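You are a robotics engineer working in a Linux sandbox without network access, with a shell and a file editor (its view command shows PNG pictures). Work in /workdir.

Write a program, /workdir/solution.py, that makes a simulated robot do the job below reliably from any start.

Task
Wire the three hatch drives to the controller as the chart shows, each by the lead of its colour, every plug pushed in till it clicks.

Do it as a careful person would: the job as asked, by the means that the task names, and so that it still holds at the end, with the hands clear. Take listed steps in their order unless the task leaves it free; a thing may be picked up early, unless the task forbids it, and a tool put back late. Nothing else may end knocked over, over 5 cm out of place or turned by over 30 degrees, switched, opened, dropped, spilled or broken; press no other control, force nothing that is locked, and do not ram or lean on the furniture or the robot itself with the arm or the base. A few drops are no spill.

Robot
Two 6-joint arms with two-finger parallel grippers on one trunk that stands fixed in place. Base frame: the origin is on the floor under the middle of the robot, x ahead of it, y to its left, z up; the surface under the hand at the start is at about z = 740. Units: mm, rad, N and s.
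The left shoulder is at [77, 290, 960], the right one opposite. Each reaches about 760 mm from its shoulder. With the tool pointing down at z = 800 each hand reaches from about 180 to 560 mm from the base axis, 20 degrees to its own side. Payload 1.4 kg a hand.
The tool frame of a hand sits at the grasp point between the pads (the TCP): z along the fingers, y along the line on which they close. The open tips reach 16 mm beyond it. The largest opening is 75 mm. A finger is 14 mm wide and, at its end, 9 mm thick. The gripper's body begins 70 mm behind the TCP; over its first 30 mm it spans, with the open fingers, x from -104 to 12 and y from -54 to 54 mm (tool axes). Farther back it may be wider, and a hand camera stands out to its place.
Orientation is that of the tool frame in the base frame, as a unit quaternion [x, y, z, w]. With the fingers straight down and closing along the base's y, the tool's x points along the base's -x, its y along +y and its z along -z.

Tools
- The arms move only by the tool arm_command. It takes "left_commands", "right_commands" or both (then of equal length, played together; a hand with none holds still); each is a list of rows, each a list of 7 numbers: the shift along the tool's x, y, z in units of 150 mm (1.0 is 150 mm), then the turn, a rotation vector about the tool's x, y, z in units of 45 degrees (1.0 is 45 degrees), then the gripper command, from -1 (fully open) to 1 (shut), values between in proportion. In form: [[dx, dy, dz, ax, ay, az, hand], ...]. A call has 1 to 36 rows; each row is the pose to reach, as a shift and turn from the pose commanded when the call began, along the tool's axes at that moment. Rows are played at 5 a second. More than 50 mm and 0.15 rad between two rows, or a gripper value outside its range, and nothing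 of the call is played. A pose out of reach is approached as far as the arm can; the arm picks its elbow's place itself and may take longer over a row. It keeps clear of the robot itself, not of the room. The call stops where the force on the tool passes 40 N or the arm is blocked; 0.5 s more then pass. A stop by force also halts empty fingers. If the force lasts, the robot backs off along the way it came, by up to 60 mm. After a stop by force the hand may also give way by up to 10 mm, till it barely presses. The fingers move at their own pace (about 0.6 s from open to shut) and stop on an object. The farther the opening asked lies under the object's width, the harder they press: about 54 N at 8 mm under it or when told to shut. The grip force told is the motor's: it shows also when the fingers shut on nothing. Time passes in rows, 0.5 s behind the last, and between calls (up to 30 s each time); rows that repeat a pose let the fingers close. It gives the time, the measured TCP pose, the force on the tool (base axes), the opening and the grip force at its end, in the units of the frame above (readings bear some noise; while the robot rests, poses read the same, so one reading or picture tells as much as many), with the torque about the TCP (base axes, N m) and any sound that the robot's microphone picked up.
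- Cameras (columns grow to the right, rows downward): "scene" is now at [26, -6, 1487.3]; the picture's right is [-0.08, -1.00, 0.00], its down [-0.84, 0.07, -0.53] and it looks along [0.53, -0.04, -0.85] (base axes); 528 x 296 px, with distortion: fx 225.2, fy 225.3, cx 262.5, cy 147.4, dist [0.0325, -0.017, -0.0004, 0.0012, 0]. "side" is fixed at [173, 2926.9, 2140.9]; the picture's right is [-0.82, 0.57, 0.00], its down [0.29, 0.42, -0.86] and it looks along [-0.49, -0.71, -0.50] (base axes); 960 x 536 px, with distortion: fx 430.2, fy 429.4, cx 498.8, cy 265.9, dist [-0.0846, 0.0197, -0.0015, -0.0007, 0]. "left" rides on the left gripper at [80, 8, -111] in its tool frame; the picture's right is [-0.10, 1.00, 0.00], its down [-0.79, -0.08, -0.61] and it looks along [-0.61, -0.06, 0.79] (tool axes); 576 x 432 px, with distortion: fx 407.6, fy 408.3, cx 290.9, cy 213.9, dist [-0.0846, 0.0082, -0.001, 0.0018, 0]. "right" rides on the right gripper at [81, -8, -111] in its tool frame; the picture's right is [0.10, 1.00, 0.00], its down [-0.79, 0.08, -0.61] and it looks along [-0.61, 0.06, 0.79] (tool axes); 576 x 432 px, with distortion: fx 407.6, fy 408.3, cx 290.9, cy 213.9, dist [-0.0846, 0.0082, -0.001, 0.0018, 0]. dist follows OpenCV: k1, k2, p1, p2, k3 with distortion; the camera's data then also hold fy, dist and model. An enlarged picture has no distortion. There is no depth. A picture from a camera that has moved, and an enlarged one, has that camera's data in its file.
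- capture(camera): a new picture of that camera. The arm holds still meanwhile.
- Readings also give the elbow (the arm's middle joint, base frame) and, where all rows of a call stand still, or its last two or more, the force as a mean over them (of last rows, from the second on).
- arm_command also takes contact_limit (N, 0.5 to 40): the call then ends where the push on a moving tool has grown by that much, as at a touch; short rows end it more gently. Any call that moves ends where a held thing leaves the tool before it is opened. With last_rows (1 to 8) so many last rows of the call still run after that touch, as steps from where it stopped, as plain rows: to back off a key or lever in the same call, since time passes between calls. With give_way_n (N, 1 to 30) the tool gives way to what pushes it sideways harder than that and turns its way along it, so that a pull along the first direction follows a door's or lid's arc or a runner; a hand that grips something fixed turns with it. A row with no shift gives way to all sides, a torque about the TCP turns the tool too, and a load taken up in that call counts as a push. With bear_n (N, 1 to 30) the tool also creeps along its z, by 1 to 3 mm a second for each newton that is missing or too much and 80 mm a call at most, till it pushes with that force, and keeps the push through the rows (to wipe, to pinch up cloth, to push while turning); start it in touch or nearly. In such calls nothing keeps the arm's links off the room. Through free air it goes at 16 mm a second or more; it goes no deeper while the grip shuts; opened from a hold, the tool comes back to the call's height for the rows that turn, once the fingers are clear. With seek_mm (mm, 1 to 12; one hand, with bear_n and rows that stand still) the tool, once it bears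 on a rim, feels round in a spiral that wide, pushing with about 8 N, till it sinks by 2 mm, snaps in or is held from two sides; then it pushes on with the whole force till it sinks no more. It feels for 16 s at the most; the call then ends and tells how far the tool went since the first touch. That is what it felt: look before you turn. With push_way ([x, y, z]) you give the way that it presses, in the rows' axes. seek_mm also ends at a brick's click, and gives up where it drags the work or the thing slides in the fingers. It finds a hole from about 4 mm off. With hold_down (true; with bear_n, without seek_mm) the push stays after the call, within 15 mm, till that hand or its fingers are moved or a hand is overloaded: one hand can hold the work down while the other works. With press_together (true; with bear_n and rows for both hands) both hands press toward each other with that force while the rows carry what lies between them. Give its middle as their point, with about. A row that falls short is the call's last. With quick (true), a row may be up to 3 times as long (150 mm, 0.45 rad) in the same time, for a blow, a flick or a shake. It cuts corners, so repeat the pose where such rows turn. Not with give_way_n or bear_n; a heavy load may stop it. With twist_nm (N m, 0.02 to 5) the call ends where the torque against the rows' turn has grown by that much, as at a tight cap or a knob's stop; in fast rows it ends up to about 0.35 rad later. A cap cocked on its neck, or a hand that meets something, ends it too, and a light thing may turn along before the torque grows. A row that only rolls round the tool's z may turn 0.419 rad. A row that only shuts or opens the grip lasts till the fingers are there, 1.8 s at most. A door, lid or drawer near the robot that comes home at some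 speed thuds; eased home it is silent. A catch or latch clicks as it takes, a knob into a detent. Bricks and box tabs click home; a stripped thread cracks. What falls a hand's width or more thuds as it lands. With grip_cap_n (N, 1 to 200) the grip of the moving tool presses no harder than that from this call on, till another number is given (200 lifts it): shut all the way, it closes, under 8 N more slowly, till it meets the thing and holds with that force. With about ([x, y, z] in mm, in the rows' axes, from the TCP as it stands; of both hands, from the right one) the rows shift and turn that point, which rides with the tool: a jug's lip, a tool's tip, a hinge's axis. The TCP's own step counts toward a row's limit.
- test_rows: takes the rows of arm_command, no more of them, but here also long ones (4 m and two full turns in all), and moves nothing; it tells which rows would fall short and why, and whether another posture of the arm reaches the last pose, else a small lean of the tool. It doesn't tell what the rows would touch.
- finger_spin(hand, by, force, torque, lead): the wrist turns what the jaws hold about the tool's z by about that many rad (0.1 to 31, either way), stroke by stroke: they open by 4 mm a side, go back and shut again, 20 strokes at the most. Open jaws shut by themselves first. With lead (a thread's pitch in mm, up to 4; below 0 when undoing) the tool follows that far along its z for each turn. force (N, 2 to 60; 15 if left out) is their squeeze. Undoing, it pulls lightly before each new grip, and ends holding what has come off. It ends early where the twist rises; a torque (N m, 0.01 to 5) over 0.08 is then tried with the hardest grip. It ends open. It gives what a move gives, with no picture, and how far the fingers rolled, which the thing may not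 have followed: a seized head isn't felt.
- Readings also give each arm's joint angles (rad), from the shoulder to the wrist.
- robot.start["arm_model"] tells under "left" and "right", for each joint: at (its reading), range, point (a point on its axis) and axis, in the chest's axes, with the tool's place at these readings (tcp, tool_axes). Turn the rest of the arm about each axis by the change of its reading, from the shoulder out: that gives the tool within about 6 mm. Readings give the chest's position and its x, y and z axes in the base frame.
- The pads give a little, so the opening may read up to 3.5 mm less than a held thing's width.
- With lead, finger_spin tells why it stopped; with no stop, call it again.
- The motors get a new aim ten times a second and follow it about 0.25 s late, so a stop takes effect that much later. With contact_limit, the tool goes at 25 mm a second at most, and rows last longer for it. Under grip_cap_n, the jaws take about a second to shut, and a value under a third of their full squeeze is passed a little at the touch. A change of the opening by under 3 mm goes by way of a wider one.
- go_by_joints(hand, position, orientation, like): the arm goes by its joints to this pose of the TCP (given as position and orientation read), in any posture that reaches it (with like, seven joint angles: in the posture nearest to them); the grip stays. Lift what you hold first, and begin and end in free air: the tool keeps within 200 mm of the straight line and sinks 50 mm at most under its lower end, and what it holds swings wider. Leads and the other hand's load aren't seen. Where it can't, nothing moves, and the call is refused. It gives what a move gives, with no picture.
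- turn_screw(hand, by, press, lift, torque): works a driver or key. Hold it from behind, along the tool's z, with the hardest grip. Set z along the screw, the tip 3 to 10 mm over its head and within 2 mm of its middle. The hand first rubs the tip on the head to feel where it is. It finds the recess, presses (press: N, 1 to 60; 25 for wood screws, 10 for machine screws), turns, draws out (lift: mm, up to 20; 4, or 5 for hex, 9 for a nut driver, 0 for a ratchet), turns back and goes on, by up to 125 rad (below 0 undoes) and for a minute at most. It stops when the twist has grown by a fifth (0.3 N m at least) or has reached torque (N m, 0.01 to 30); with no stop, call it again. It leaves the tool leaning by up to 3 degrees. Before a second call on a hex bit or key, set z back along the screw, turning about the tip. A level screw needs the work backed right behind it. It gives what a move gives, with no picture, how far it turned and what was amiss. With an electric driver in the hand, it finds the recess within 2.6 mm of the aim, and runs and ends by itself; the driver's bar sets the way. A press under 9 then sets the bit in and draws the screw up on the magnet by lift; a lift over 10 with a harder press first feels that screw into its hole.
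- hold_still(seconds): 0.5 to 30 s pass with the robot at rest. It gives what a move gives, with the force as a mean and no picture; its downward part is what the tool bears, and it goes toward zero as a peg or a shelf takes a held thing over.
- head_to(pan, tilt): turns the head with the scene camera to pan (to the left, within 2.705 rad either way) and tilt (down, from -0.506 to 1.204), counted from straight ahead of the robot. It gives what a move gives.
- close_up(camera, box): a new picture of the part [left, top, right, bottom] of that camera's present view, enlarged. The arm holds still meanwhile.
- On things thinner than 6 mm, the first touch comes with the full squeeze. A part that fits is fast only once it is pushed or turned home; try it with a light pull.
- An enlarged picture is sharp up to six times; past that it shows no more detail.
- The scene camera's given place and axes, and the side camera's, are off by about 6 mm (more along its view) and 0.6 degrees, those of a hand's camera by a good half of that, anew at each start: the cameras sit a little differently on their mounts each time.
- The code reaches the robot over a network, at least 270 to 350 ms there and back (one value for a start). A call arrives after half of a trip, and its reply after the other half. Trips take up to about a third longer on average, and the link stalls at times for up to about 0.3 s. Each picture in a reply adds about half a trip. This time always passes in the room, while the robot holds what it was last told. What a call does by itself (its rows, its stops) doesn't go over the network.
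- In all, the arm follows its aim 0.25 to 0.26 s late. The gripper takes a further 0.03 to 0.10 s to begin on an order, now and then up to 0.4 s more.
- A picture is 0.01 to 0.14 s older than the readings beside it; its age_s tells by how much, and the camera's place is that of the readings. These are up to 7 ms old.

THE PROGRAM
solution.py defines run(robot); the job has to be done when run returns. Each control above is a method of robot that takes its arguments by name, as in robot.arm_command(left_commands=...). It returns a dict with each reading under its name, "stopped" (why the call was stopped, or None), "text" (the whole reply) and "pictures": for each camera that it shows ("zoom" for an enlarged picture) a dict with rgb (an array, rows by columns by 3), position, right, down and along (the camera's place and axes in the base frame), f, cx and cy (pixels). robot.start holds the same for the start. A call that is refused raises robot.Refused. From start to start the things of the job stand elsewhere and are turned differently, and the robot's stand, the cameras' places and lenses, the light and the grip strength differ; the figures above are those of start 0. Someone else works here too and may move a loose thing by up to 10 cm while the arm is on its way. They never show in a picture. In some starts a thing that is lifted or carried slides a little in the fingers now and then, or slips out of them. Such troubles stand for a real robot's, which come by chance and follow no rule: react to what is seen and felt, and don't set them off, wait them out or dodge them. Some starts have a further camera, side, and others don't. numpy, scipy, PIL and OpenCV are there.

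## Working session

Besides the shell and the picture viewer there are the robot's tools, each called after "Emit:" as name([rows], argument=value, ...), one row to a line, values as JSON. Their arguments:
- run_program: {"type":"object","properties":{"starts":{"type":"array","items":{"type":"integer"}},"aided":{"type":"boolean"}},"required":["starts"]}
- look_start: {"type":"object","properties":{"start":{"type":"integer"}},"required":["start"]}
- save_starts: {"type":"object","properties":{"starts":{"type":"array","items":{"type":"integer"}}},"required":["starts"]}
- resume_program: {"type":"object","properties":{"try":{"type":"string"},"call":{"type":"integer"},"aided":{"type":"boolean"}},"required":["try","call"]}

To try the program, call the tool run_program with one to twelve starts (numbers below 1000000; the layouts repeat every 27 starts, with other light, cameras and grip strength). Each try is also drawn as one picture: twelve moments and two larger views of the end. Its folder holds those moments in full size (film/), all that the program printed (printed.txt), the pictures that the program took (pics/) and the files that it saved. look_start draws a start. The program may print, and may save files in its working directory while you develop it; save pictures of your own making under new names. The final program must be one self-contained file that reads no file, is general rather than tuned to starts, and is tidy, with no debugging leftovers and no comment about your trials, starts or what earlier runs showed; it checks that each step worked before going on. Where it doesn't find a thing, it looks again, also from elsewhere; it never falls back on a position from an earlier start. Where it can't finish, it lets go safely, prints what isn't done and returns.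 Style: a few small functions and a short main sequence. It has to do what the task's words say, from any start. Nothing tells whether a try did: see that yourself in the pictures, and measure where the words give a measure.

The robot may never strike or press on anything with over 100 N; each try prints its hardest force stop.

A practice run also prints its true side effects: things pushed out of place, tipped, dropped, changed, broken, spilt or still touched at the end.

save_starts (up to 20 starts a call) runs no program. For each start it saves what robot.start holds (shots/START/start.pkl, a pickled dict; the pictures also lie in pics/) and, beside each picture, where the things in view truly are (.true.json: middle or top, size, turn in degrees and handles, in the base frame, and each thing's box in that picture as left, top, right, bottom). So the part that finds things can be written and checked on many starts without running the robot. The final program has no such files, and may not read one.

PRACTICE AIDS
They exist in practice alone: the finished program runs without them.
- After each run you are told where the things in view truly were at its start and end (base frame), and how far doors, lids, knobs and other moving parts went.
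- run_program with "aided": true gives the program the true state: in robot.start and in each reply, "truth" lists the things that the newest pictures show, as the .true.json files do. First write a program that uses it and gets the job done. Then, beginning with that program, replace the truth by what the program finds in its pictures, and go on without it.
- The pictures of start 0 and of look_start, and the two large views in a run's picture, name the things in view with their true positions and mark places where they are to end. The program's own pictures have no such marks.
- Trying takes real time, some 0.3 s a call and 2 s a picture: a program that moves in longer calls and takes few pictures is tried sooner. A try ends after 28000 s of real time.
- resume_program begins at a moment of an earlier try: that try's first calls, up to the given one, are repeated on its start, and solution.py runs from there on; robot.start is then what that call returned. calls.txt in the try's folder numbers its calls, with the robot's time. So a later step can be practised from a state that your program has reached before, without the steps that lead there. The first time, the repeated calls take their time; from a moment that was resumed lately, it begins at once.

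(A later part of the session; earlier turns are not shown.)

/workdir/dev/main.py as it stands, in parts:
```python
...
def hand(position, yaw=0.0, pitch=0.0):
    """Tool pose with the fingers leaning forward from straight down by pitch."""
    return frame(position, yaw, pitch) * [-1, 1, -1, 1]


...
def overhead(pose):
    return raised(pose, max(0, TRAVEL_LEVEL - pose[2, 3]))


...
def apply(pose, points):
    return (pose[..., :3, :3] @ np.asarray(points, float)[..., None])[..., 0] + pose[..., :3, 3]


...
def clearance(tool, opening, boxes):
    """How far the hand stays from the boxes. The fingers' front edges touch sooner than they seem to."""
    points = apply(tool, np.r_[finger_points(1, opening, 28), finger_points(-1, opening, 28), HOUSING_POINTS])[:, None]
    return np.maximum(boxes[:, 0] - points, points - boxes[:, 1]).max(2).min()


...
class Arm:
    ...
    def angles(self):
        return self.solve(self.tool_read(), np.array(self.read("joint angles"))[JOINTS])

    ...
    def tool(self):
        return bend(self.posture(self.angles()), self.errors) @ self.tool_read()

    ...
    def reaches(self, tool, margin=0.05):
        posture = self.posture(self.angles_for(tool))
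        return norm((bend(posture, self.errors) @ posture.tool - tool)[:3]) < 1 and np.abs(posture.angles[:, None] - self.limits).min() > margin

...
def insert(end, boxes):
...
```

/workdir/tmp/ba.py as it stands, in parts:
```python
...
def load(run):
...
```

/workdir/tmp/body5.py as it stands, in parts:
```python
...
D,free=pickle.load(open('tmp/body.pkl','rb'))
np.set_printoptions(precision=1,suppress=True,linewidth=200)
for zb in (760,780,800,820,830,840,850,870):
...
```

```bash
cd /workdir; cat > tmp/body6.py <<'E'
import sys,pickle; sys.path.insert(0,'dev'); sys.path.insert(0,'tmp')
from main import *
D,free=pickle.load(open('tmp/body.pkl','rb'))
np.set_printoptions(precision=1,suppress=True,linewidth=200)
box=np.array([[[-500,-900,0],[180,900,845]]])
def ok(p): return clearance(p.tool,75,box)>0
for sg,y,z,yaw,pitch,p,x in D:
    if ok(p):
        f=lambda v:(v*[1,sg,1]).round().astype(int)
        print(int(clearance(p.tool,75,box)),'|',int(x),int(y),z,int(yaw),pitch,'el',f(p.pivots[2]),'w1',f(p.pivots[3]),'w2',f(p.pivots[4]),'cam',f(apply(p.tool,[80,0,-111])),p.angles.round(2))
print('free kept',np.mean([ok(p) for s,p in free]))
for s,p in free:
    if ok(p) and p.angles[2]>2.72 and p.tool[2,3]>800: print(p.tool[:3,3].round(),apply(p.tool,[80,0,-111]).round(),p.angles.round(2))
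E
sed -i 's/precision=1/precision=2/' tmp/body6.py; python3 tmp/body6.py | head -90
```

```text
39 | 270 306 855 14 30 el [ -36  303 1197] w1 [ 190  296 1086] w2 [ 261  294 1040] cam [149 275 911] [ 0.03 -0.46  2.72  0.37  1.71  0.24]
16 | 260 360 855 16 40 el [ -77  257 1167] w1 [ 144  326 1067] w2 [ 219  349 1036] cam [133 323 889] [-0.3  -0.67  2.89  0.23  1.56 -0.01]
6 | 220 324 855 37 15 el [ -25  287 1202] w1 [ 203  321 1099] w2 [ 258  329 1036] cam [136 259 942] [-0.15 -0.41  2.64  0.68  1.7   0.5 ]
16 | 250 216 855 0 40 el [ -44  374 1179] w1 [ 142  242 1072] w2 [ 203  199 1033] cam [117 218 889] [ 0.62 -0.59  2.84  0.29  1.94  0.49]
16 | 260 219 855 -4 40 el [ -47  363 1181] w1 [ 148  248 1070] w2 [ 214  210 1035] cam [128 231 889] [ 0.53 -0.58  2.85  0.23  1.85  0.35]
2 | 210 16 855 35 40 el [  96  170 1198] w1 [ 156  -45 1082] w2 [ 160  -62 1000] cam [102 -60 889] [1.3  0.45 1.84 1.13 2.22 2.01]
6 | 220 246 855 -38 15 el [ -15  325 1205] w1 [ 202  253 1099] w2 [ 256  235 1037] cam [137 312 942] [ 0.32 -0.38  2.63  0.65  1.48 -0.33]
2 | 220 230 855 -53 40 el [ -99  315 1153] w1 [ 140  292 1075] w2 [ 210  286 1030] cam [140 336 889] [ 0.1  -0.75  2.88  0.5   1.08 -0.7 ]
0 | 190 192 855 -10 30 el [ -29  404 1172] w1 [ 126  223 1089] w2 [ 169  173 1037] cam [ 67 214 911] [ 0.86 -0.64  2.78  0.57  1.89  0.62]
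2 | 200 -45 855 18 40 el [  89  148 1187] w1 [ 132  -78 1084] w2 [ 138 -108 1006] cam [ 74 -88 889] [1.38 0.53 1.7  1.03 2.26 1.75]
0 | 220 175 855 -59 40 el [ -61  360 1173] w1 [ 145  258 1071] w2 [ 212  224 1033] cam [153 290 889] [ 0.46 -0.63  2.86  0.3   1.21 -0.47]
7 | 230 211 790 3 15 el [  67  296 1224] w1 [ 215  219 1034] w2 [263 193 971] cam [124 205 877] [ 0.48 -0.05  2.71  0.26  1.7   0.53]
3 | 200 229 757 4 0 el [ 130  275 1218] w1 [244 233 997] w2 [281 220 923] cam [120 223 868] [0.35 0.21 2.67 0.26 1.57 0.43]
6 | 320 80 790 -3 30 el [ 134  225 1210] w1 [ 254  103 1024] w2 [300  57 972] cam [195  87 846] [0.79 0.33 2.31 0.1  1.91 0.66]
5 | 220 252 855 -40 40 el [-122  300 1130] w1 [ 124  300 1073] w2 [ 197  300 1032] cam [119 338 889] [ 0.   -0.87  2.91  0.53  1.15 -0.57]
1 | 210 102 855 35 40 el [  82  242 1221] w1 [ 156   44 1083] w2 [ 164   23 1002] cam [103  24 889] [1.21 0.16 2.23 0.97 2.24 1.91]
0 | 200 47 855 24 40 el [  82  214 1215] w1 [ 136    6 1084] w2 [ 143  -22 1005] cam [ 80  -9 889] [1.32 0.26 2.09 0.93 2.26 1.81]
39 | 250 250 855 2 30 el [ -45  338 1189] w1 [ 172  260 1086] w2 [ 238  237 1040] cam [125 244 911] [ 0.34 -0.52  2.75  0.42  1.76  0.35]
1 | 200 -131 855 -22 40 el [  87  149 1188] w1 [ 127  -74 1078] w2 [ 139 -139 1027] cam [ 77 -81 889] [1.39 0.53 1.74 0.45 2.14 0.88]
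6 | 220 264 855 -36 40 el [-123  285 1127] w1 [ 122  305 1073] w2 [ 195  311 1032] cam [114 344 889] [-0.08 -0.89  2.91  0.55  1.13 -0.59]
12 | 230 266 855 -34 40 el [-113  287 1139] w1 [ 130  305 1073] w2 [ 203  311 1032] cam [121 343 889] [-0.08 -0.82  2.9   0.49  1.15 -0.56]
16 | 230 149 855 -16 40 el [   1  377 1197] w1 [ 134  203 1072] w2 [ 180  144 1033] cam [103 187 889] [ 0.92 -0.46  2.79  0.22  1.96  0.51]
39 | 230 288 855 1 0 el [  57  300 1223] w1 [ 274  290 1095] w2 [ 313  288 1021] cam [150 287 966] [ 0.05 -0.09  2.43  0.8   1.57  0.07]
0 | 220 302 855 -59 40 el [ -17  259 1201] w1 [ 180  364 1085] w2 [ 218  384 1012] cam [152 416 889] [-0.49 -0.42  2.71  0.81  0.87 -1.51]
2 | 220 -42 855 -52 40 el [  83  245 1221] w1 [ 158   58 1068] w2 [ 187  -13 1036] cam [139  62 889] [1.19 0.15 2.31 0.   1.74 0.21]
free kept 0.9245614035087719
[ 270. -306.  855.] [ 149. -275.  911.] [ 0.03 -0.46  2.72  0.37  1.71  0.24]
[ 300. -361.  855.] [ 173. -323.  889.] [-0.23 -0.42  2.79  0.07  1.61  0.04]
[ 270. -361.  855.] [ 143. -323.  889.] [-0.28 -0.6   2.86  0.18  1.58  0.01]
[300. 216. 855.] [167. 218. 889.] [ 0.46 -0.35  2.74  0.1   1.85  0.35]
[270. 216. 855.] [137. 218. 889.] [ 0.54 -0.49  2.81  0.2   1.9   0.42]
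[300. 220. 855.] [168. 231. 889.] [ 0.42 -0.37  2.76  0.08  1.78  0.26]
[270. 220. 855.] [138. 231. 889.] [ 0.5  -0.52  2.83  0.18  1.83  0.32]
[ 270. -230.  855.] [ 190. -336.  889.] [ 0.07 -0.42  2.75  0.31  1.06 -0.73]
[ 240. -230.  855.] [ 160. -336.  889.] [ 0.08 -0.61  2.83  0.41  1.07 -0.71]
[210. 192. 855.] [ 87. 214. 911.] [ 0.76 -0.56  2.76  0.49  1.85  0.52]
[ 240. -291.  855.] [ 147. -196.  889.] [ 0.45 -0.49  2.75  0.61  2.22  1.15]
[ 270. -175.  855.] [ 203. -290.  889.] [ 0.34 -0.34  2.72  0.2   1.14 -0.58]
[ 240. -175.  855.] [ 173. -290.  889.] [ 0.4  -0.51  2.81  0.25  1.18 -0.52]
[300. 253. 855.] [199. 338. 889.] [ 0.   -0.34  2.72  0.19  1.14 -0.57]
[270. 253. 855.] [169. 338. 889.] [ 0.   -0.51  2.81  0.28  1.14 -0.57]
[240. 253. 855.] [139. 338. 889.] [ 0.   -0.72  2.88  0.41  1.14 -0.57]
[ 300. -264.  855.] [ 194. -344.  889.] [-0.05 -0.36  2.73  0.19  1.15 -0.56]
[ 270. -264.  855.] [ 164. -344.  889.] [-0.05 -0.53  2.81  0.28  1.15 -0.57]
[ 240. -264.  855.] [ 134. -344.  889.] [-0.07 -0.73  2.88  0.43  1.14 -0.58]
[300. 267. 855.] [191. 343. 889.] [-0.05 -0.37  2.74  0.18  1.17 -0.53]
[270. 267. 855.] [161. 343. 889.] [-0.06 -0.54  2.82  0.28  1.16 -0.54]
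[240. 267. 855.] [131. 343. 889.] [-0.07 -0.75  2.88  0.43  1.16 -0.55]
[ 270. -149.  855.] [ 143. -187.  889.] [ 0.75 -0.32  2.72  0.1   1.86  0.37]
[ 240. -149.  855.] [ 113. -187.  889.] [ 0.87 -0.43  2.77  0.18  1.93  0.47]
[ 240. -370.  855.] [ 122. -430.  889.] [-0.73 -0.43  2.73  0.55  0.93 -1.11]
[ 210. -370.  855.] [  92. -430.  889.] [-0.88 -0.5   2.76  0.72  0.89 -1.3 ]
```

```bash
cd /workdir; python3 - <<'E'
import pickle,glob,sys
sys.path.insert(0,'dev')
n=0
for f in sorted(glob.glob('runs/02[014]_*/log.pkl')):
    L=pickle.load(open(f,'rb')); c=0
    for i,(nm,k,r) in enumerate(L):
        t=r.get('text','')
        if 'out of reach' in t or 'fell short' in t or 'falls short' in t:
            c+=1
            if c<=3:
                rows=len(list(k.values())[0])
                print(f,i,rows,r['stopped'],[l for l in t.splitlines() if 'reach' in l or 'short' in l][0][:420])
    if c: print(f,c)
E
```

```text
runs/021_start21/log.pkl 404 21 None left hand out of reach, approached as far as the arm can: row 19 (row 19: the arm would meet the robot's body; short by 9.0 mm and 0.017 rad)
runs/021_start21/log.pkl 423 9 None left hand out of reach, approached as far as the arm can: row 6 (row 6: the arm would meet the robot's body; short by 6.0 mm and 0.0 rad)
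runs/021_start21/log.pkl 2
runs/021_start23/log.pkl 193 15 None right hand out of reach, approached as far as the arm can: row 12 (row 12: the arm would meet the robot's body; short by 12.0 mm and 0.017 rad)
runs/021_start23/log.pkl 1
runs/021_start4/log.pkl 155 10 None right hand out of reach, approached as far as the arm can: row 7 (row 7: the arm would meet the robot's body; short by 4.0 mm and 0.052 rad)
runs/021_start4/log.pkl 1
runs/021_start6/log.pkl 544 15 None left hand out of reach, approached as far as the arm can: row 11 (row 11: the arm would meet the robot's body; short by 3.0 mm and 0.0 rad)
runs/021_start6/log.pkl 1
runs/024_start23/log.pkl 78 7 None left hand out of reach, approached as far as the arm can: row 6 (row 6: the arm would meet the robot's body; short by 16.0 mm and 0.0 rad)
runs/024_start23/log.pkl 79 8 None left hand out of reach, approached as far as the arm can: row 5 (row 5: the arm would meet the robot's body; short by 4.0 mm and 0.0 rad)
runs/024_start23/log.pkl 85 8 None left hand out of reach, approached as far as the arm can: row 6 (row 6: the arm would meet the robot's body; short by 7.0 mm and 0.0 rad)
runs/024_start23/log.pkl 268
runs/024_start4/log.pkl 82 8 None right hand out of reach, approached as far as the arm can: row 2 (row 2: the arm would meet the robot's body; short by 7.0 mm and 0.0 rad)
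runs/024_start4/log.pkl 86 13 None right hand out of reach, approached as far as the arm can: row 12 (row 12: the arm would meet the robot's body; short by 11.0 mm and 0.0 rad)
runs/024_start4/log.pkl 101 11 None right hand out of reach, approached as far as the arm can: row 6 (row 6: the arm would meet the robot's body; short by 5.0 mm and 0.0 rad)
runs/024_start4/log.pkl 161
```

```bash
cd /workdir; python3 - <<'E'
import sys,pickle; sys.path.insert(0,'dev')
from main import *
np.set_printoptions(precision=2,suppress=True,linewidth=200)
log=pickle.load(open('runs/019_start0/log.pkl','rb'))
class R: start=log[0][2]
a=Arm(R,'left'); print(a.limits)
for x,y in((300,100),(300,300),(450,100),(450,300),(450,450),(500,200),(350,450)):
  for pitch in (0,15,40):
    ok=[yaw for yaw in range(-180,181,10) if a.reaches(hand([x,y,757],yaw,pitch)) and a.reaches(overhead(hand([x,y,757],yaw,pitch)))]
    print(x,y,pitch,(min(ok),max(ok),len(ok)==(max(ok)-min(ok))//10+1) if ok else None)
E
grep -v '  mv' runs/024_start22/trace.txt | grep -n -E "try|TROUBLE|found|take|put down|width" | cut -c1-170 | head -70
```

```text
[[-2.58  3.02]
 [-1.54  2.06]
 [ 0.03  3.05]
 [-1.54  1.54]
 [ 0.03  3.11]
 [-2.06  2.06]]
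300 100 0 (-160, 80, True)
300 100 15 (-150, 70, True)
300 100 40 (-130, 50, True)
300 300 0 (-120, 120, True)
300 300 15 (-110, 110, True)
300 300 40 (-90, 90, True)
450 100 0 (-140, 90, True)
450 100 15 (-140, 80, True)
450 100 40 (-120, 70, True)
450 300 0 (-120, 120, True)
450 300 15 (-110, 110, True)
450 300 40 (-90, 90, True)
450 450 0 (-90, 140, True)
450 450 15 (-90, 130, True)
450 450 40 (-70, 120, True)
500 200 0 (-130, 100, True)
500 200 15 (-120, 100, True)
500 200 40 (-110, 80, True)
350 450 0 (-90, 140, True)
350 450 15 (-80, 140, True)
350 450 40 (-60, 120, True)
4: 38 blue drive 3 try 0 t 55.8
5: 40  found [462.1 219.7 747.1] 90.4 T[466 219 747] 90
9: 46  width 13.6
24: 75 blue controller A try 0 t 111.5
25: 77  found [ 439.1 -408.6  746.9] -133.5 T[ 449 -406  747] 90
26: 77  take (7, -2, 0, 0, 0) 6 5 [ 439.8 -407.9  760.9]
28: 85  width 13.9
29: 87  put down [ 426.6 -249.2  747.5] -50.0
30: 92 blue controller A try 1 t 224.3
31: 94  found [ 380.5 -237.7  747. ] -176.1 T[ 390 -242  748] 88
32: 94 TROUBLE the plug lies out of reach
33: 95 blue controller A try 2 t 259.1
34: 97  found [ 380.  -237.5  747.2] -176.1 T[ 390 -242  748] 88
35: 97 TROUBLE the plug lies out of reach
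36: 98 blue controller A try 3 t 292.7
37:100  found [ 379.6 -237.8  747.2] -176.2 T[ 390 -242  748] 88
38:100 TROUBLE the plug lies out of reach
39:101 blue controller A try 4 t 325.5
40:103  found [ 379.4 -238.2  747.2] -176.2 T[ 390 -242  748] 88
41:103 TROUBLE the plug lies out of reach
42:104 blue controller A try 5 t 358.5
43:106  found [ 380.1 -239.7  747.1] -176.2 T[ 390 -242  748] 88
44:106 TROUBLE the plug lies out of reach
45:107 blue controller A try 6 t 391.2
46:109  found [ 380.1 -239.2  747.2] -176.3 T[ 390 -242  748] 88
47:109 TROUBLE the plug lies out of reach
48:110 red controller B try 0 t 424.1
49:112  found [ 490.6 -478.2  747.1] -85.1 T[ 497 -473  747] 90
53:119  width 13.6
62:133 yellow controller C try 0 t 472.9
63:135  found [ 373.6 -484.9  747.1] -87.6 T[ 385 -481  747] 90
67:143  width 13.4
76:158 yellow drive 2 try 0 t 187.0
77:160  found [363.1 108.9 747.1] 92.5 T[365 111 747] 90
78:160  take (7, -2, -15, 0, 0) 6 5 [363.  111.9 759. ]
80:165  width 13.6
81:167  put down [404.3  23.8 747.5] 50.0
82:172 yellow drive 2 try 1 t 562.0
83:174  found [407.   25.4 747.1] 50.1 T[409  26 747] 90
87:183  width 13.7
96:199 red drive 1 try 0 t 615.7
97:201  found [414.7 126.9 747.1] 107.4 T[417 126 747] 90
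98:201  take (7, -2, -15, -10, 0) 6 5 [415.5 130.1 759. ]
100:207  width 13.7
101:209  put down [423.5 230.8 747.5] 50.0
102:214 red drive 1 try 1 t 654.3
103:216  found [417.8 219.1 747.1] 83.4 T[420 218 747] 90
107:222  width 13.6
121:251 blue controller A try 0 t 718.9
122:253  found [ 402.  -228.   747.1] 165.5 T[ 410 -233  756] 61
123:253  take (7, -2, -15, -30, 0) 6 5 [ 401.7 -222.8  759. ]
125:258 TROUBLE the fingers did not get down to the table
126:260 blue controller A try 1 t 766.0
127:262  found [ 404.2 -232.   747.1] 162.1 T[ 413 -235  754] 69
128:262  take (50, -7, -15, -30, 0) 6 5 [ 444.8 -239.8  754. ]
130:266 TROUBLE the fingers did not get down to the table
131:268 blue controller A try 2 t 798.0
132:270  found [ 403.7 -231.4  747.1] 161.7 T[ 412 -234  753] 71
133:270  take (50, -7, -15, -30, 0) 6 5 [ 444.5 -239.1  754. ]
135:274 TROUBLE the fingers did not get down to the table
136:276 blue controller A try 3 t 831.4
137:278  found [ 404.9 -230.   747. ] 160.9 T[ 413 -233  753] 70
138:278  take (50, -7, -15, -30, 0) 6 5 [ 445.5 -238.2  753.9]
140:282 TROUBLE the fingers did not get down to the table
141:284 blue controller A try 4 t 867.3
142:286  found [ 404.5 -229.4  747.1] 160.4 T[ 413 -233  753] 71
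143:286  take (50, -7, -15, -30, 0) 6 5 [ 445.  -238.5  754. ]
145:290 TROUBLE the fingers did not get down to the table
146:292 blue controller A try 5 t 903.5
147:294  found [ 404.  -228.7  747. ] 159.5 T[ 412 -232  753] 71
```

```bash
cd /workdir; grep -h -A3 -E " take \((5|6|7|8|9|1[0-2])0" runs/02[14]_*/trace.txt | grep -v -E '  mv|^--' | head -5; for f in runs/02[14]_*/trace.txt; do grep -v '  mv' $f | grep -A3 -E " take \((5|6|7|8|9|1[0-2])0" | grep -E "take|down|width|TROUBLE" | cut -c1-110 | paste -sd' ' | sed 's/ [0-9]* *take/\ntake/g' | head -8 | sed "s|^|$(echo $f | cut -d/ -f2) |"; done | cut -c1-220 | head -50
```

```text
129  take (90, -7, 30, -10, 0) 6 5 [ 475.4 -115.7  756.9]
140  take (90, -7, 30, -10, 0) 6 5 [ 475.6 -115.5  756.8]
152  take (90, -7, 30, 0, 8) 6 5 [ 474.9 -116.3  756.7]
156  down [5.5 2.5 6.4]
156 TROUBLE the fingers did not get down to the table
021_start0 
021_start1 
021_start10 
021_start12 
021_start14 
021_start18 
021_start19 
021_start21 
021_start23 
021_start4 
021_start6 
021_start8 
024_start0 129
024_start0 take (90, -7, 30, -10, 0) 6 5 [ 475.4 -115.7  756.9] 136  down [ 4.4 -0.2  8.5] 136 TROUBLE the fingers did not get down to the table
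024_start0 take (90, -7, 30, -10, 0) 6 5 [ 475.6 -115.5  756.8] 147  down [1.8 1.  6.8] 148  width 0.2 148 TROUBLE the fingers missed the lead
024_start0 take (90, -7, 30, 0, 8) 6 5 [ 474.9 -116.3  756.7] 156  down [5.5 2.5 6.4] 156 TROUBLE the fingers did not get down to the table
024_start0 take (90, -7, 30, 0, 0) 6 5 [ 476.5 -115.6  756.9] 165  down [5.5 1.  6.3] 165 TROUBLE the fingers did not get down to the table
024_start0 take (90, -7, 30, 0, 8) 6 5 [ 473.2 -117.   756.7] 173  down [6.2 1.5 4.6] 174  width 0.0 174 TROUBLE the fingers missed the lead
024_start0 take (90, -7, 30, 0, 0) 6 5 [ 464.  -118.4  756.8] 182  down [3.8 1.9 4.6] 183  width 0.0 183 TROUBLE the fingers missed the lead
024_start0 take (90, -7, 30, 0, 0) 6 5 [ 459.8 -118.3  756.8] 191  down [6.8 3.1 4.3] 191 TROUBLE the fingers did not get down to the table
024_start1 
024_start11 
024_start14 
024_start16 
024_start18 
024_start22 262
024_start22 take (50, -7, -15, -30, 0) 6 5 [ 444.8 -239.8  754. ] 266  down [ 1.8  0.  10.3] 266 TROUBLE the fingers did not get down to the table
024_start22 take (50, -7, -15, -30, 0) 6 5 [ 444.5 -239.1  754. ] 274  down [ 2.9 -0.6 10.4] 274 TROUBLE the fingers did not get down to the table
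024_start22 take (50, -7, -15, -30, 0) 6 5 [ 445.5 -238.2  753.9] 282  down [ 1.2  0.4 10.7] 282 TROUBLE the fingers did not get down to the table
024_start22 take (50, -7, -15, -30, 0) 6 5 [ 445.  -238.5  754. ] 290  down [-0.5 -1.4 10.2] 290 TROUBLE the fingers did not get down to the table
024_start22 take (50, -7, -15, -30, 0) 6 5 [ 444.5 -237.8  753.9] 298  down [ 1.8  0.2 10.5] 298 TROUBLE the fingers did not get down to the table
024_start22 take (50, -7, -15, -30, 0) 6 5 [ 445.6 -237.2  754. ] 306  down [ 1.4  1.  10.2] 306 TROUBLE the fingers did not get down to the table
024_start23 
024_start23 take (90, -7, 0, 0, 0) 6 5 [393.3 188.6 756.4]  46  down [-2.5 -0.   0.5]  47  width 1.5  47 TROUBLE the fingers missed the lead 
024_start23 take (80, -7, 30, 0, 0) 6 5 [394.8 191.9 757.2]  55  down [-1.7  0.6  1.3]  56  width 1.8  56 TROUBLE the fingers missed the lead 
024_start23 take (80, -7, 30, 0, 0) 6 5 [390.6 193.4 757.3]  64  down [-1.3  0.7  1.4]  65  width 1.7  65 TROUBLE the fingers missed the lead 
024_start23 take (100, -7, 15, 0, 0) 6 5 [385.9 179.2 757.3]  73  down [-2.3  0.9  1.2]  74  width 2.3  76  put down [352.8 -33.7 747.5] 30.0
024_start23 take (70, -7, 15, 0, 0) 6 5 [275.  -12.3 757.4] 130  down [-121.1   83.   130.8] 130 TROUBLE the fingers did not get down to the table
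024_start23 take (70, -7, 15, 0, 0) 6 5 [270.3 -17.3 757.4] 308  down [-122.6   88.9  240.7] 308 TROUBLE the fingers did not get down to the table
024_start23 take (100, -7, 15, 0, 0) 6 5 [240.4 -16.9 757.4] 320  down [-93.6  93.  239.7] 320 TROUBLE the fingers did not get down to the table
024_start25 
024_start25 take (110, -7, 30, -10, 15) 6 5 [ 514.8 -203.7  756.7]  95  down [-0.4  0.9  5.2]  96  width 2.4  98  put down [ 468.8 -229.8  747.5] -50.0
024_start25 take (100, -7, 15, 0, 0) 6 5 [ 382.1 -182.9  758. ] 111  down [-0.1 -0.3  0.8] 112  width 1.8 112 TROUBLE the fingers missed the lead
024_start4 108
024_start4 take (70, -7, 15, 0, 0) 6 5 [ 235.9 -110.2  757.2] 112  down [-9.1 -9.5 30.5] 112 TROUBLE the fingers did not get down to the table
024_start4 take (100, -7, 15, 0, 0) 6 5 [ 205.6 -113.2  757.2] 125  down [ -0.5 -66.5  52.3] 125 TROUBLE the fingers did not get down to the table
024_start4 take (120, -7, 15, 0, 0) 6 5 [193.2 -82.8 757.4] 143  down [ -72.9 -165.9  231.8] 143 TROUBLE the fingers did not get down to the table
024_start4 take (120, -7, 15, 0, 0) 6 5 [184.3 -93.4 757.4] 161  down [ -66.3 -152.3  237.3] 161 TROUBLE the fingers did not get down to the table
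024_start7 
024_start8 
```

```bash
cd /workdir; grep -h " down \[" runs/024_*/trace.txt | grep -v put | sed 's/.*\[//; s/\]//' | awk '{if ($3<30) print $3}' | sort -n | paste -sd' '; sed -n 1,400p runs/024_start0/trace.txt | grep -E "^1(2[5-9]|3[0-9]|4[0-9])" | cut -c1-200; ls runs/024_start0
```

```text
-2. -1.3 -1.2 -1.2 -1.2 -1.1 -1. -0.9 -0.9 -0.9 -0.9 -0.9 -0.8 -0.8 -0.8 -0.8 -0.8 -0.8 -0.8 -0.7 -0.7 -0.6 -0.4 -0.4 -0.4 -0.4 -0.4 -0.3 -0.3 -0.3 -0.2 -0.2 -0.2 -0.2 -0.1 -0.1 -0. -0. -0. 0. 0. 0. 0.1 0.1 0.1 0.2 0.2 0.2 0.2 0.3 0.3 0.4 0.4 0.5 0.5 0.5 0.5 0.5 0.5 0.6 0.6 0.7 0.8 0.8 0.8 0.8 0.8 0.8 0.8 0.8 0.9 1. 1. 1. 1. 1.2 1.2 1.3 1.3 1.4 1.4 1.4 1.4 1.5 1.6 1.7 1.8 2.1 2.3 2.4 2.4 3.6 3.8 4. 4.3 4.6 4.6 4.8 5.2 5.5 6.3 6.4 6.8 7.2 8.5 10.2 10.2 10.3 10.4 10.5 10.7 11.
125    ! heard: snap | stopped in row 8 (right hand): the arm was blocked; the commanded pose is now the measured one
125  pressed [-13.8   0.4  -0.2] ['heard: snap'] [0.4, 0.6, -1.9]
127 yellow controller C try 0 t 296.5
129  found [ 514.8 -199.5  747.1] -68.0 T[ 514 -196  747] 90
129  take (90, -7, 30, -10, 0) 6 5 [ 475.4 -115.7  756.9]
132    mv 0 [3.6 0.3 6.8] [ 0.1 -0.9 -0. ]
133    mv 1 [3.5 0.2 3.7] [ 0.2 -1.  -0.3]
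134    mv 2 [3.8 0.6 2.9] [ 0.  -0.8 -0.3]
135    mv 3 [ 1.5 -1.3 -1. ] [-0.3 -0.3  0. ]
136  down [ 4.4 -0.2  8.5]
136 TROUBLE the fingers did not get down to the table
138 yellow controller C try 1 t 324.8
140  found [ 514.8 -199.4  747. ] -67.9 T[ 514 -196  747] 90
140  take (90, -7, 30, -10, 0) 6 5 [ 475.6 -115.5  756.8]
143    mv 0 [-2.4  0.5 -2. ] [0.2 0.7 0.1]
144    mv 1 [-2.1  0.2 -2.3] [0.1 0.6 0.1]
145    mv 2 [-2.  -0.7 -2.3] [-0.2  0.4 -0.2]
146    mv 3 [-1.9 -0.9 -1.9] [-0.1  0.5  0.2]
147  down [1.8 1.  6.8]
148  width 0.2
148 TROUBLE the fingers missed the lead
calls.txt
dbg0.jpg
dbg1.jpg
dbg2.jpg
dbg3.jpg
film
film.png
log.pkl
pics
printed.txt
solution.py
store.pkl
trace.txt
```

View /workdir/runs/024_start0/dbg1.jpg

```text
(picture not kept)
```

```bash
cd /workdir; grep -v '  mv' runs/024_start0/trace.txt | grep -E "try|TROUBLE|found|take|down|width|sockets" | cut -c1-150 | sed -n 1,75p; cat runs/024_start0/printed.txt | tail -5
```

```text
 17 left sockets [544.7 380.5 782.  544.9 233.6 782.  547.3  85.6 782. ] fit 0.1 [ 0.4  0.1 -0.4  0.4] 8 25 mount [ 1.4  2.3 -1.6  0.2 -0.  -0. ]
 34 right sockets [ 551.8 -103.4  782.   550.5 -168.1  782.   549.5 -232.8  782. ] fit 0.1 [ 0.2  0.1  0.1 -0.3] 8 30 mount [ 0.2 -2.8 -2.4  0.1 -0.1 
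 38 blue drive 3 try 0 t 52.5
 40  found [429.  383.2 747.2] 92.4 T[435 380 747] 90
 45  down [-2.   0.3 -0.9]
 46  width 13.5
 64 blue controller A try 0 t 108.8
 66  found [ 485.7 -204.9  747. ] -110.0 T[ 486 -203  747] 90
 66  take (7, -2, -15, 0, 8) 6 5 [ 482.9 -207.   758.8]
 72  down [ 0.  -0.7  1. ]
 73  width 13.9
 75  put down [416.8 -83.4 747.5] -50.0
 80 blue controller A try 1 t 200.6
 82  found [ 404.7 -191.   747.1] -75.7 T[ 403 -187  748] 90
 84  found [ 405.8 -190.9  747.1] -76.4 T[ 403 -187  748] 90
 89  down [-0.2  0.4  0.8]
 90  width 13.5
104 red controller B try 0 t 247.5
106  found [ 317.2 -357.8  747. ] -94.7 T[ 316 -357  747] 90
112  down [-0.2  0.2 -0.8]
113  width 13.4
127 yellow controller C try 0 t 296.5
129  found [ 514.8 -199.5  747.1] -68.0 T[ 514 -196  747] 90
129  take (90, -7, 30, -10, 0) 6 5 [ 475.4 -115.7  756.9]
136  down [ 4.4 -0.2  8.5]
136 TROUBLE the fingers did not get down to the table
138 yellow controller C try 1 t 324.8
140  found [ 514.8 -199.4  747. ] -67.9 T[ 514 -196  747] 90
140  take (90, -7, 30, -10, 0) 6 5 [ 475.6 -115.5  756.8]
147  down [1.8 1.  6.8]
148  width 0.2
148 TROUBLE the fingers missed the lead
150 yellow controller C try 2 t 354.0
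152  found [ 515.3 -199.6  747. ] -67.7 T[ 514 -196  747] 90
152  take (90, -7, 30, 0, 8) 6 5 [ 474.9 -116.3  756.7]
156  down [5.5 2.5 6.4]
156 TROUBLE the fingers did not get down to the table
158 yellow controller C try 3 t 377.8
160  found [ 515.6 -199.7  747. ] -67.2 T[ 514 -196  747] 90
160  take (90, -7, 30, 0, 0) 6 5 [ 476.5 -115.6  756.9]
165  down [5.5 1.  6.3]
165 TROUBLE the fingers did not get down to the table
167 yellow controller C try 4 t 403.4
169  found [ 515.4 -199.4  747. ] -66.5 T[ 514 -196  747] 90
169  take (90, -7, 30, 0, 8) 6 5 [ 473.2 -117.   756.7]
173  down [6.2 1.5 4.6]
174  width 0.0
174 TROUBLE the fingers missed the lead
176 yellow controller C try 5 t 428.8
178  found [ 509.4 -199.3  747. ] -58.7 T[ 508 -195  747] 90
178  take (90, -7, 30, 0, 0) 6 5 [ 464.  -118.4  756.8]
182  down [3.8 1.9 4.6]
183  width 0.0
183 TROUBLE the fingers missed the lead
185 yellow controller C try 6 t 454.3
187  found [ 505.2 -199.1  747. ] -59.1 T[ 504 -195  747] 90
187  take (90, -7, 30, 0, 0) 6 5 [ 459.8 -118.3  756.8]
191  down [6.8 3.1 4.3]
191 TROUBLE the fingers did not get down to the table
195 yellow drive 2 try 0 t 161.2
197  found [373.5 384.7 747.1] 113.3 T[380 382 747] 90
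203  down [-0.4  1.3  0. ]
204  width 13.8
218 red drive 1 try 0 t 531.7
220  found [358.3 269.1 747.1] 80.8 T[365 270 747] 90
225  down [1.7 0.6 1.3]
226  width 13.7
254 yellow controller C try 0 t 595.0
256  found [ 500.1 -187.8  747. ] -67.0 T[ 499 -186  747] 90
256  take (70, -7, 30, 0, 0) 6 5 [ 472.6 -120.4  756.8]
263  down [ 4.8 -1.2  7.2]
263 TROUBLE the fingers did not get down to the table
265 yellow controller C try 1 t 637.1
267  found [ 501.  -190.5  747. ] -67.9 T[ 500 -187  747] 90
267  take (70, -7, 30, 0, 8) 6 5 [ 471.4 -124.1  756.6]
yellow plug for controller C: the fingers missed the lead
yellow plug for controller C: the plug needs a new grip
yellow plug for controller C: the plug needs a new grip
yellow plug for controller C: the plug needs a new grip
All six plugs clicked home.
```

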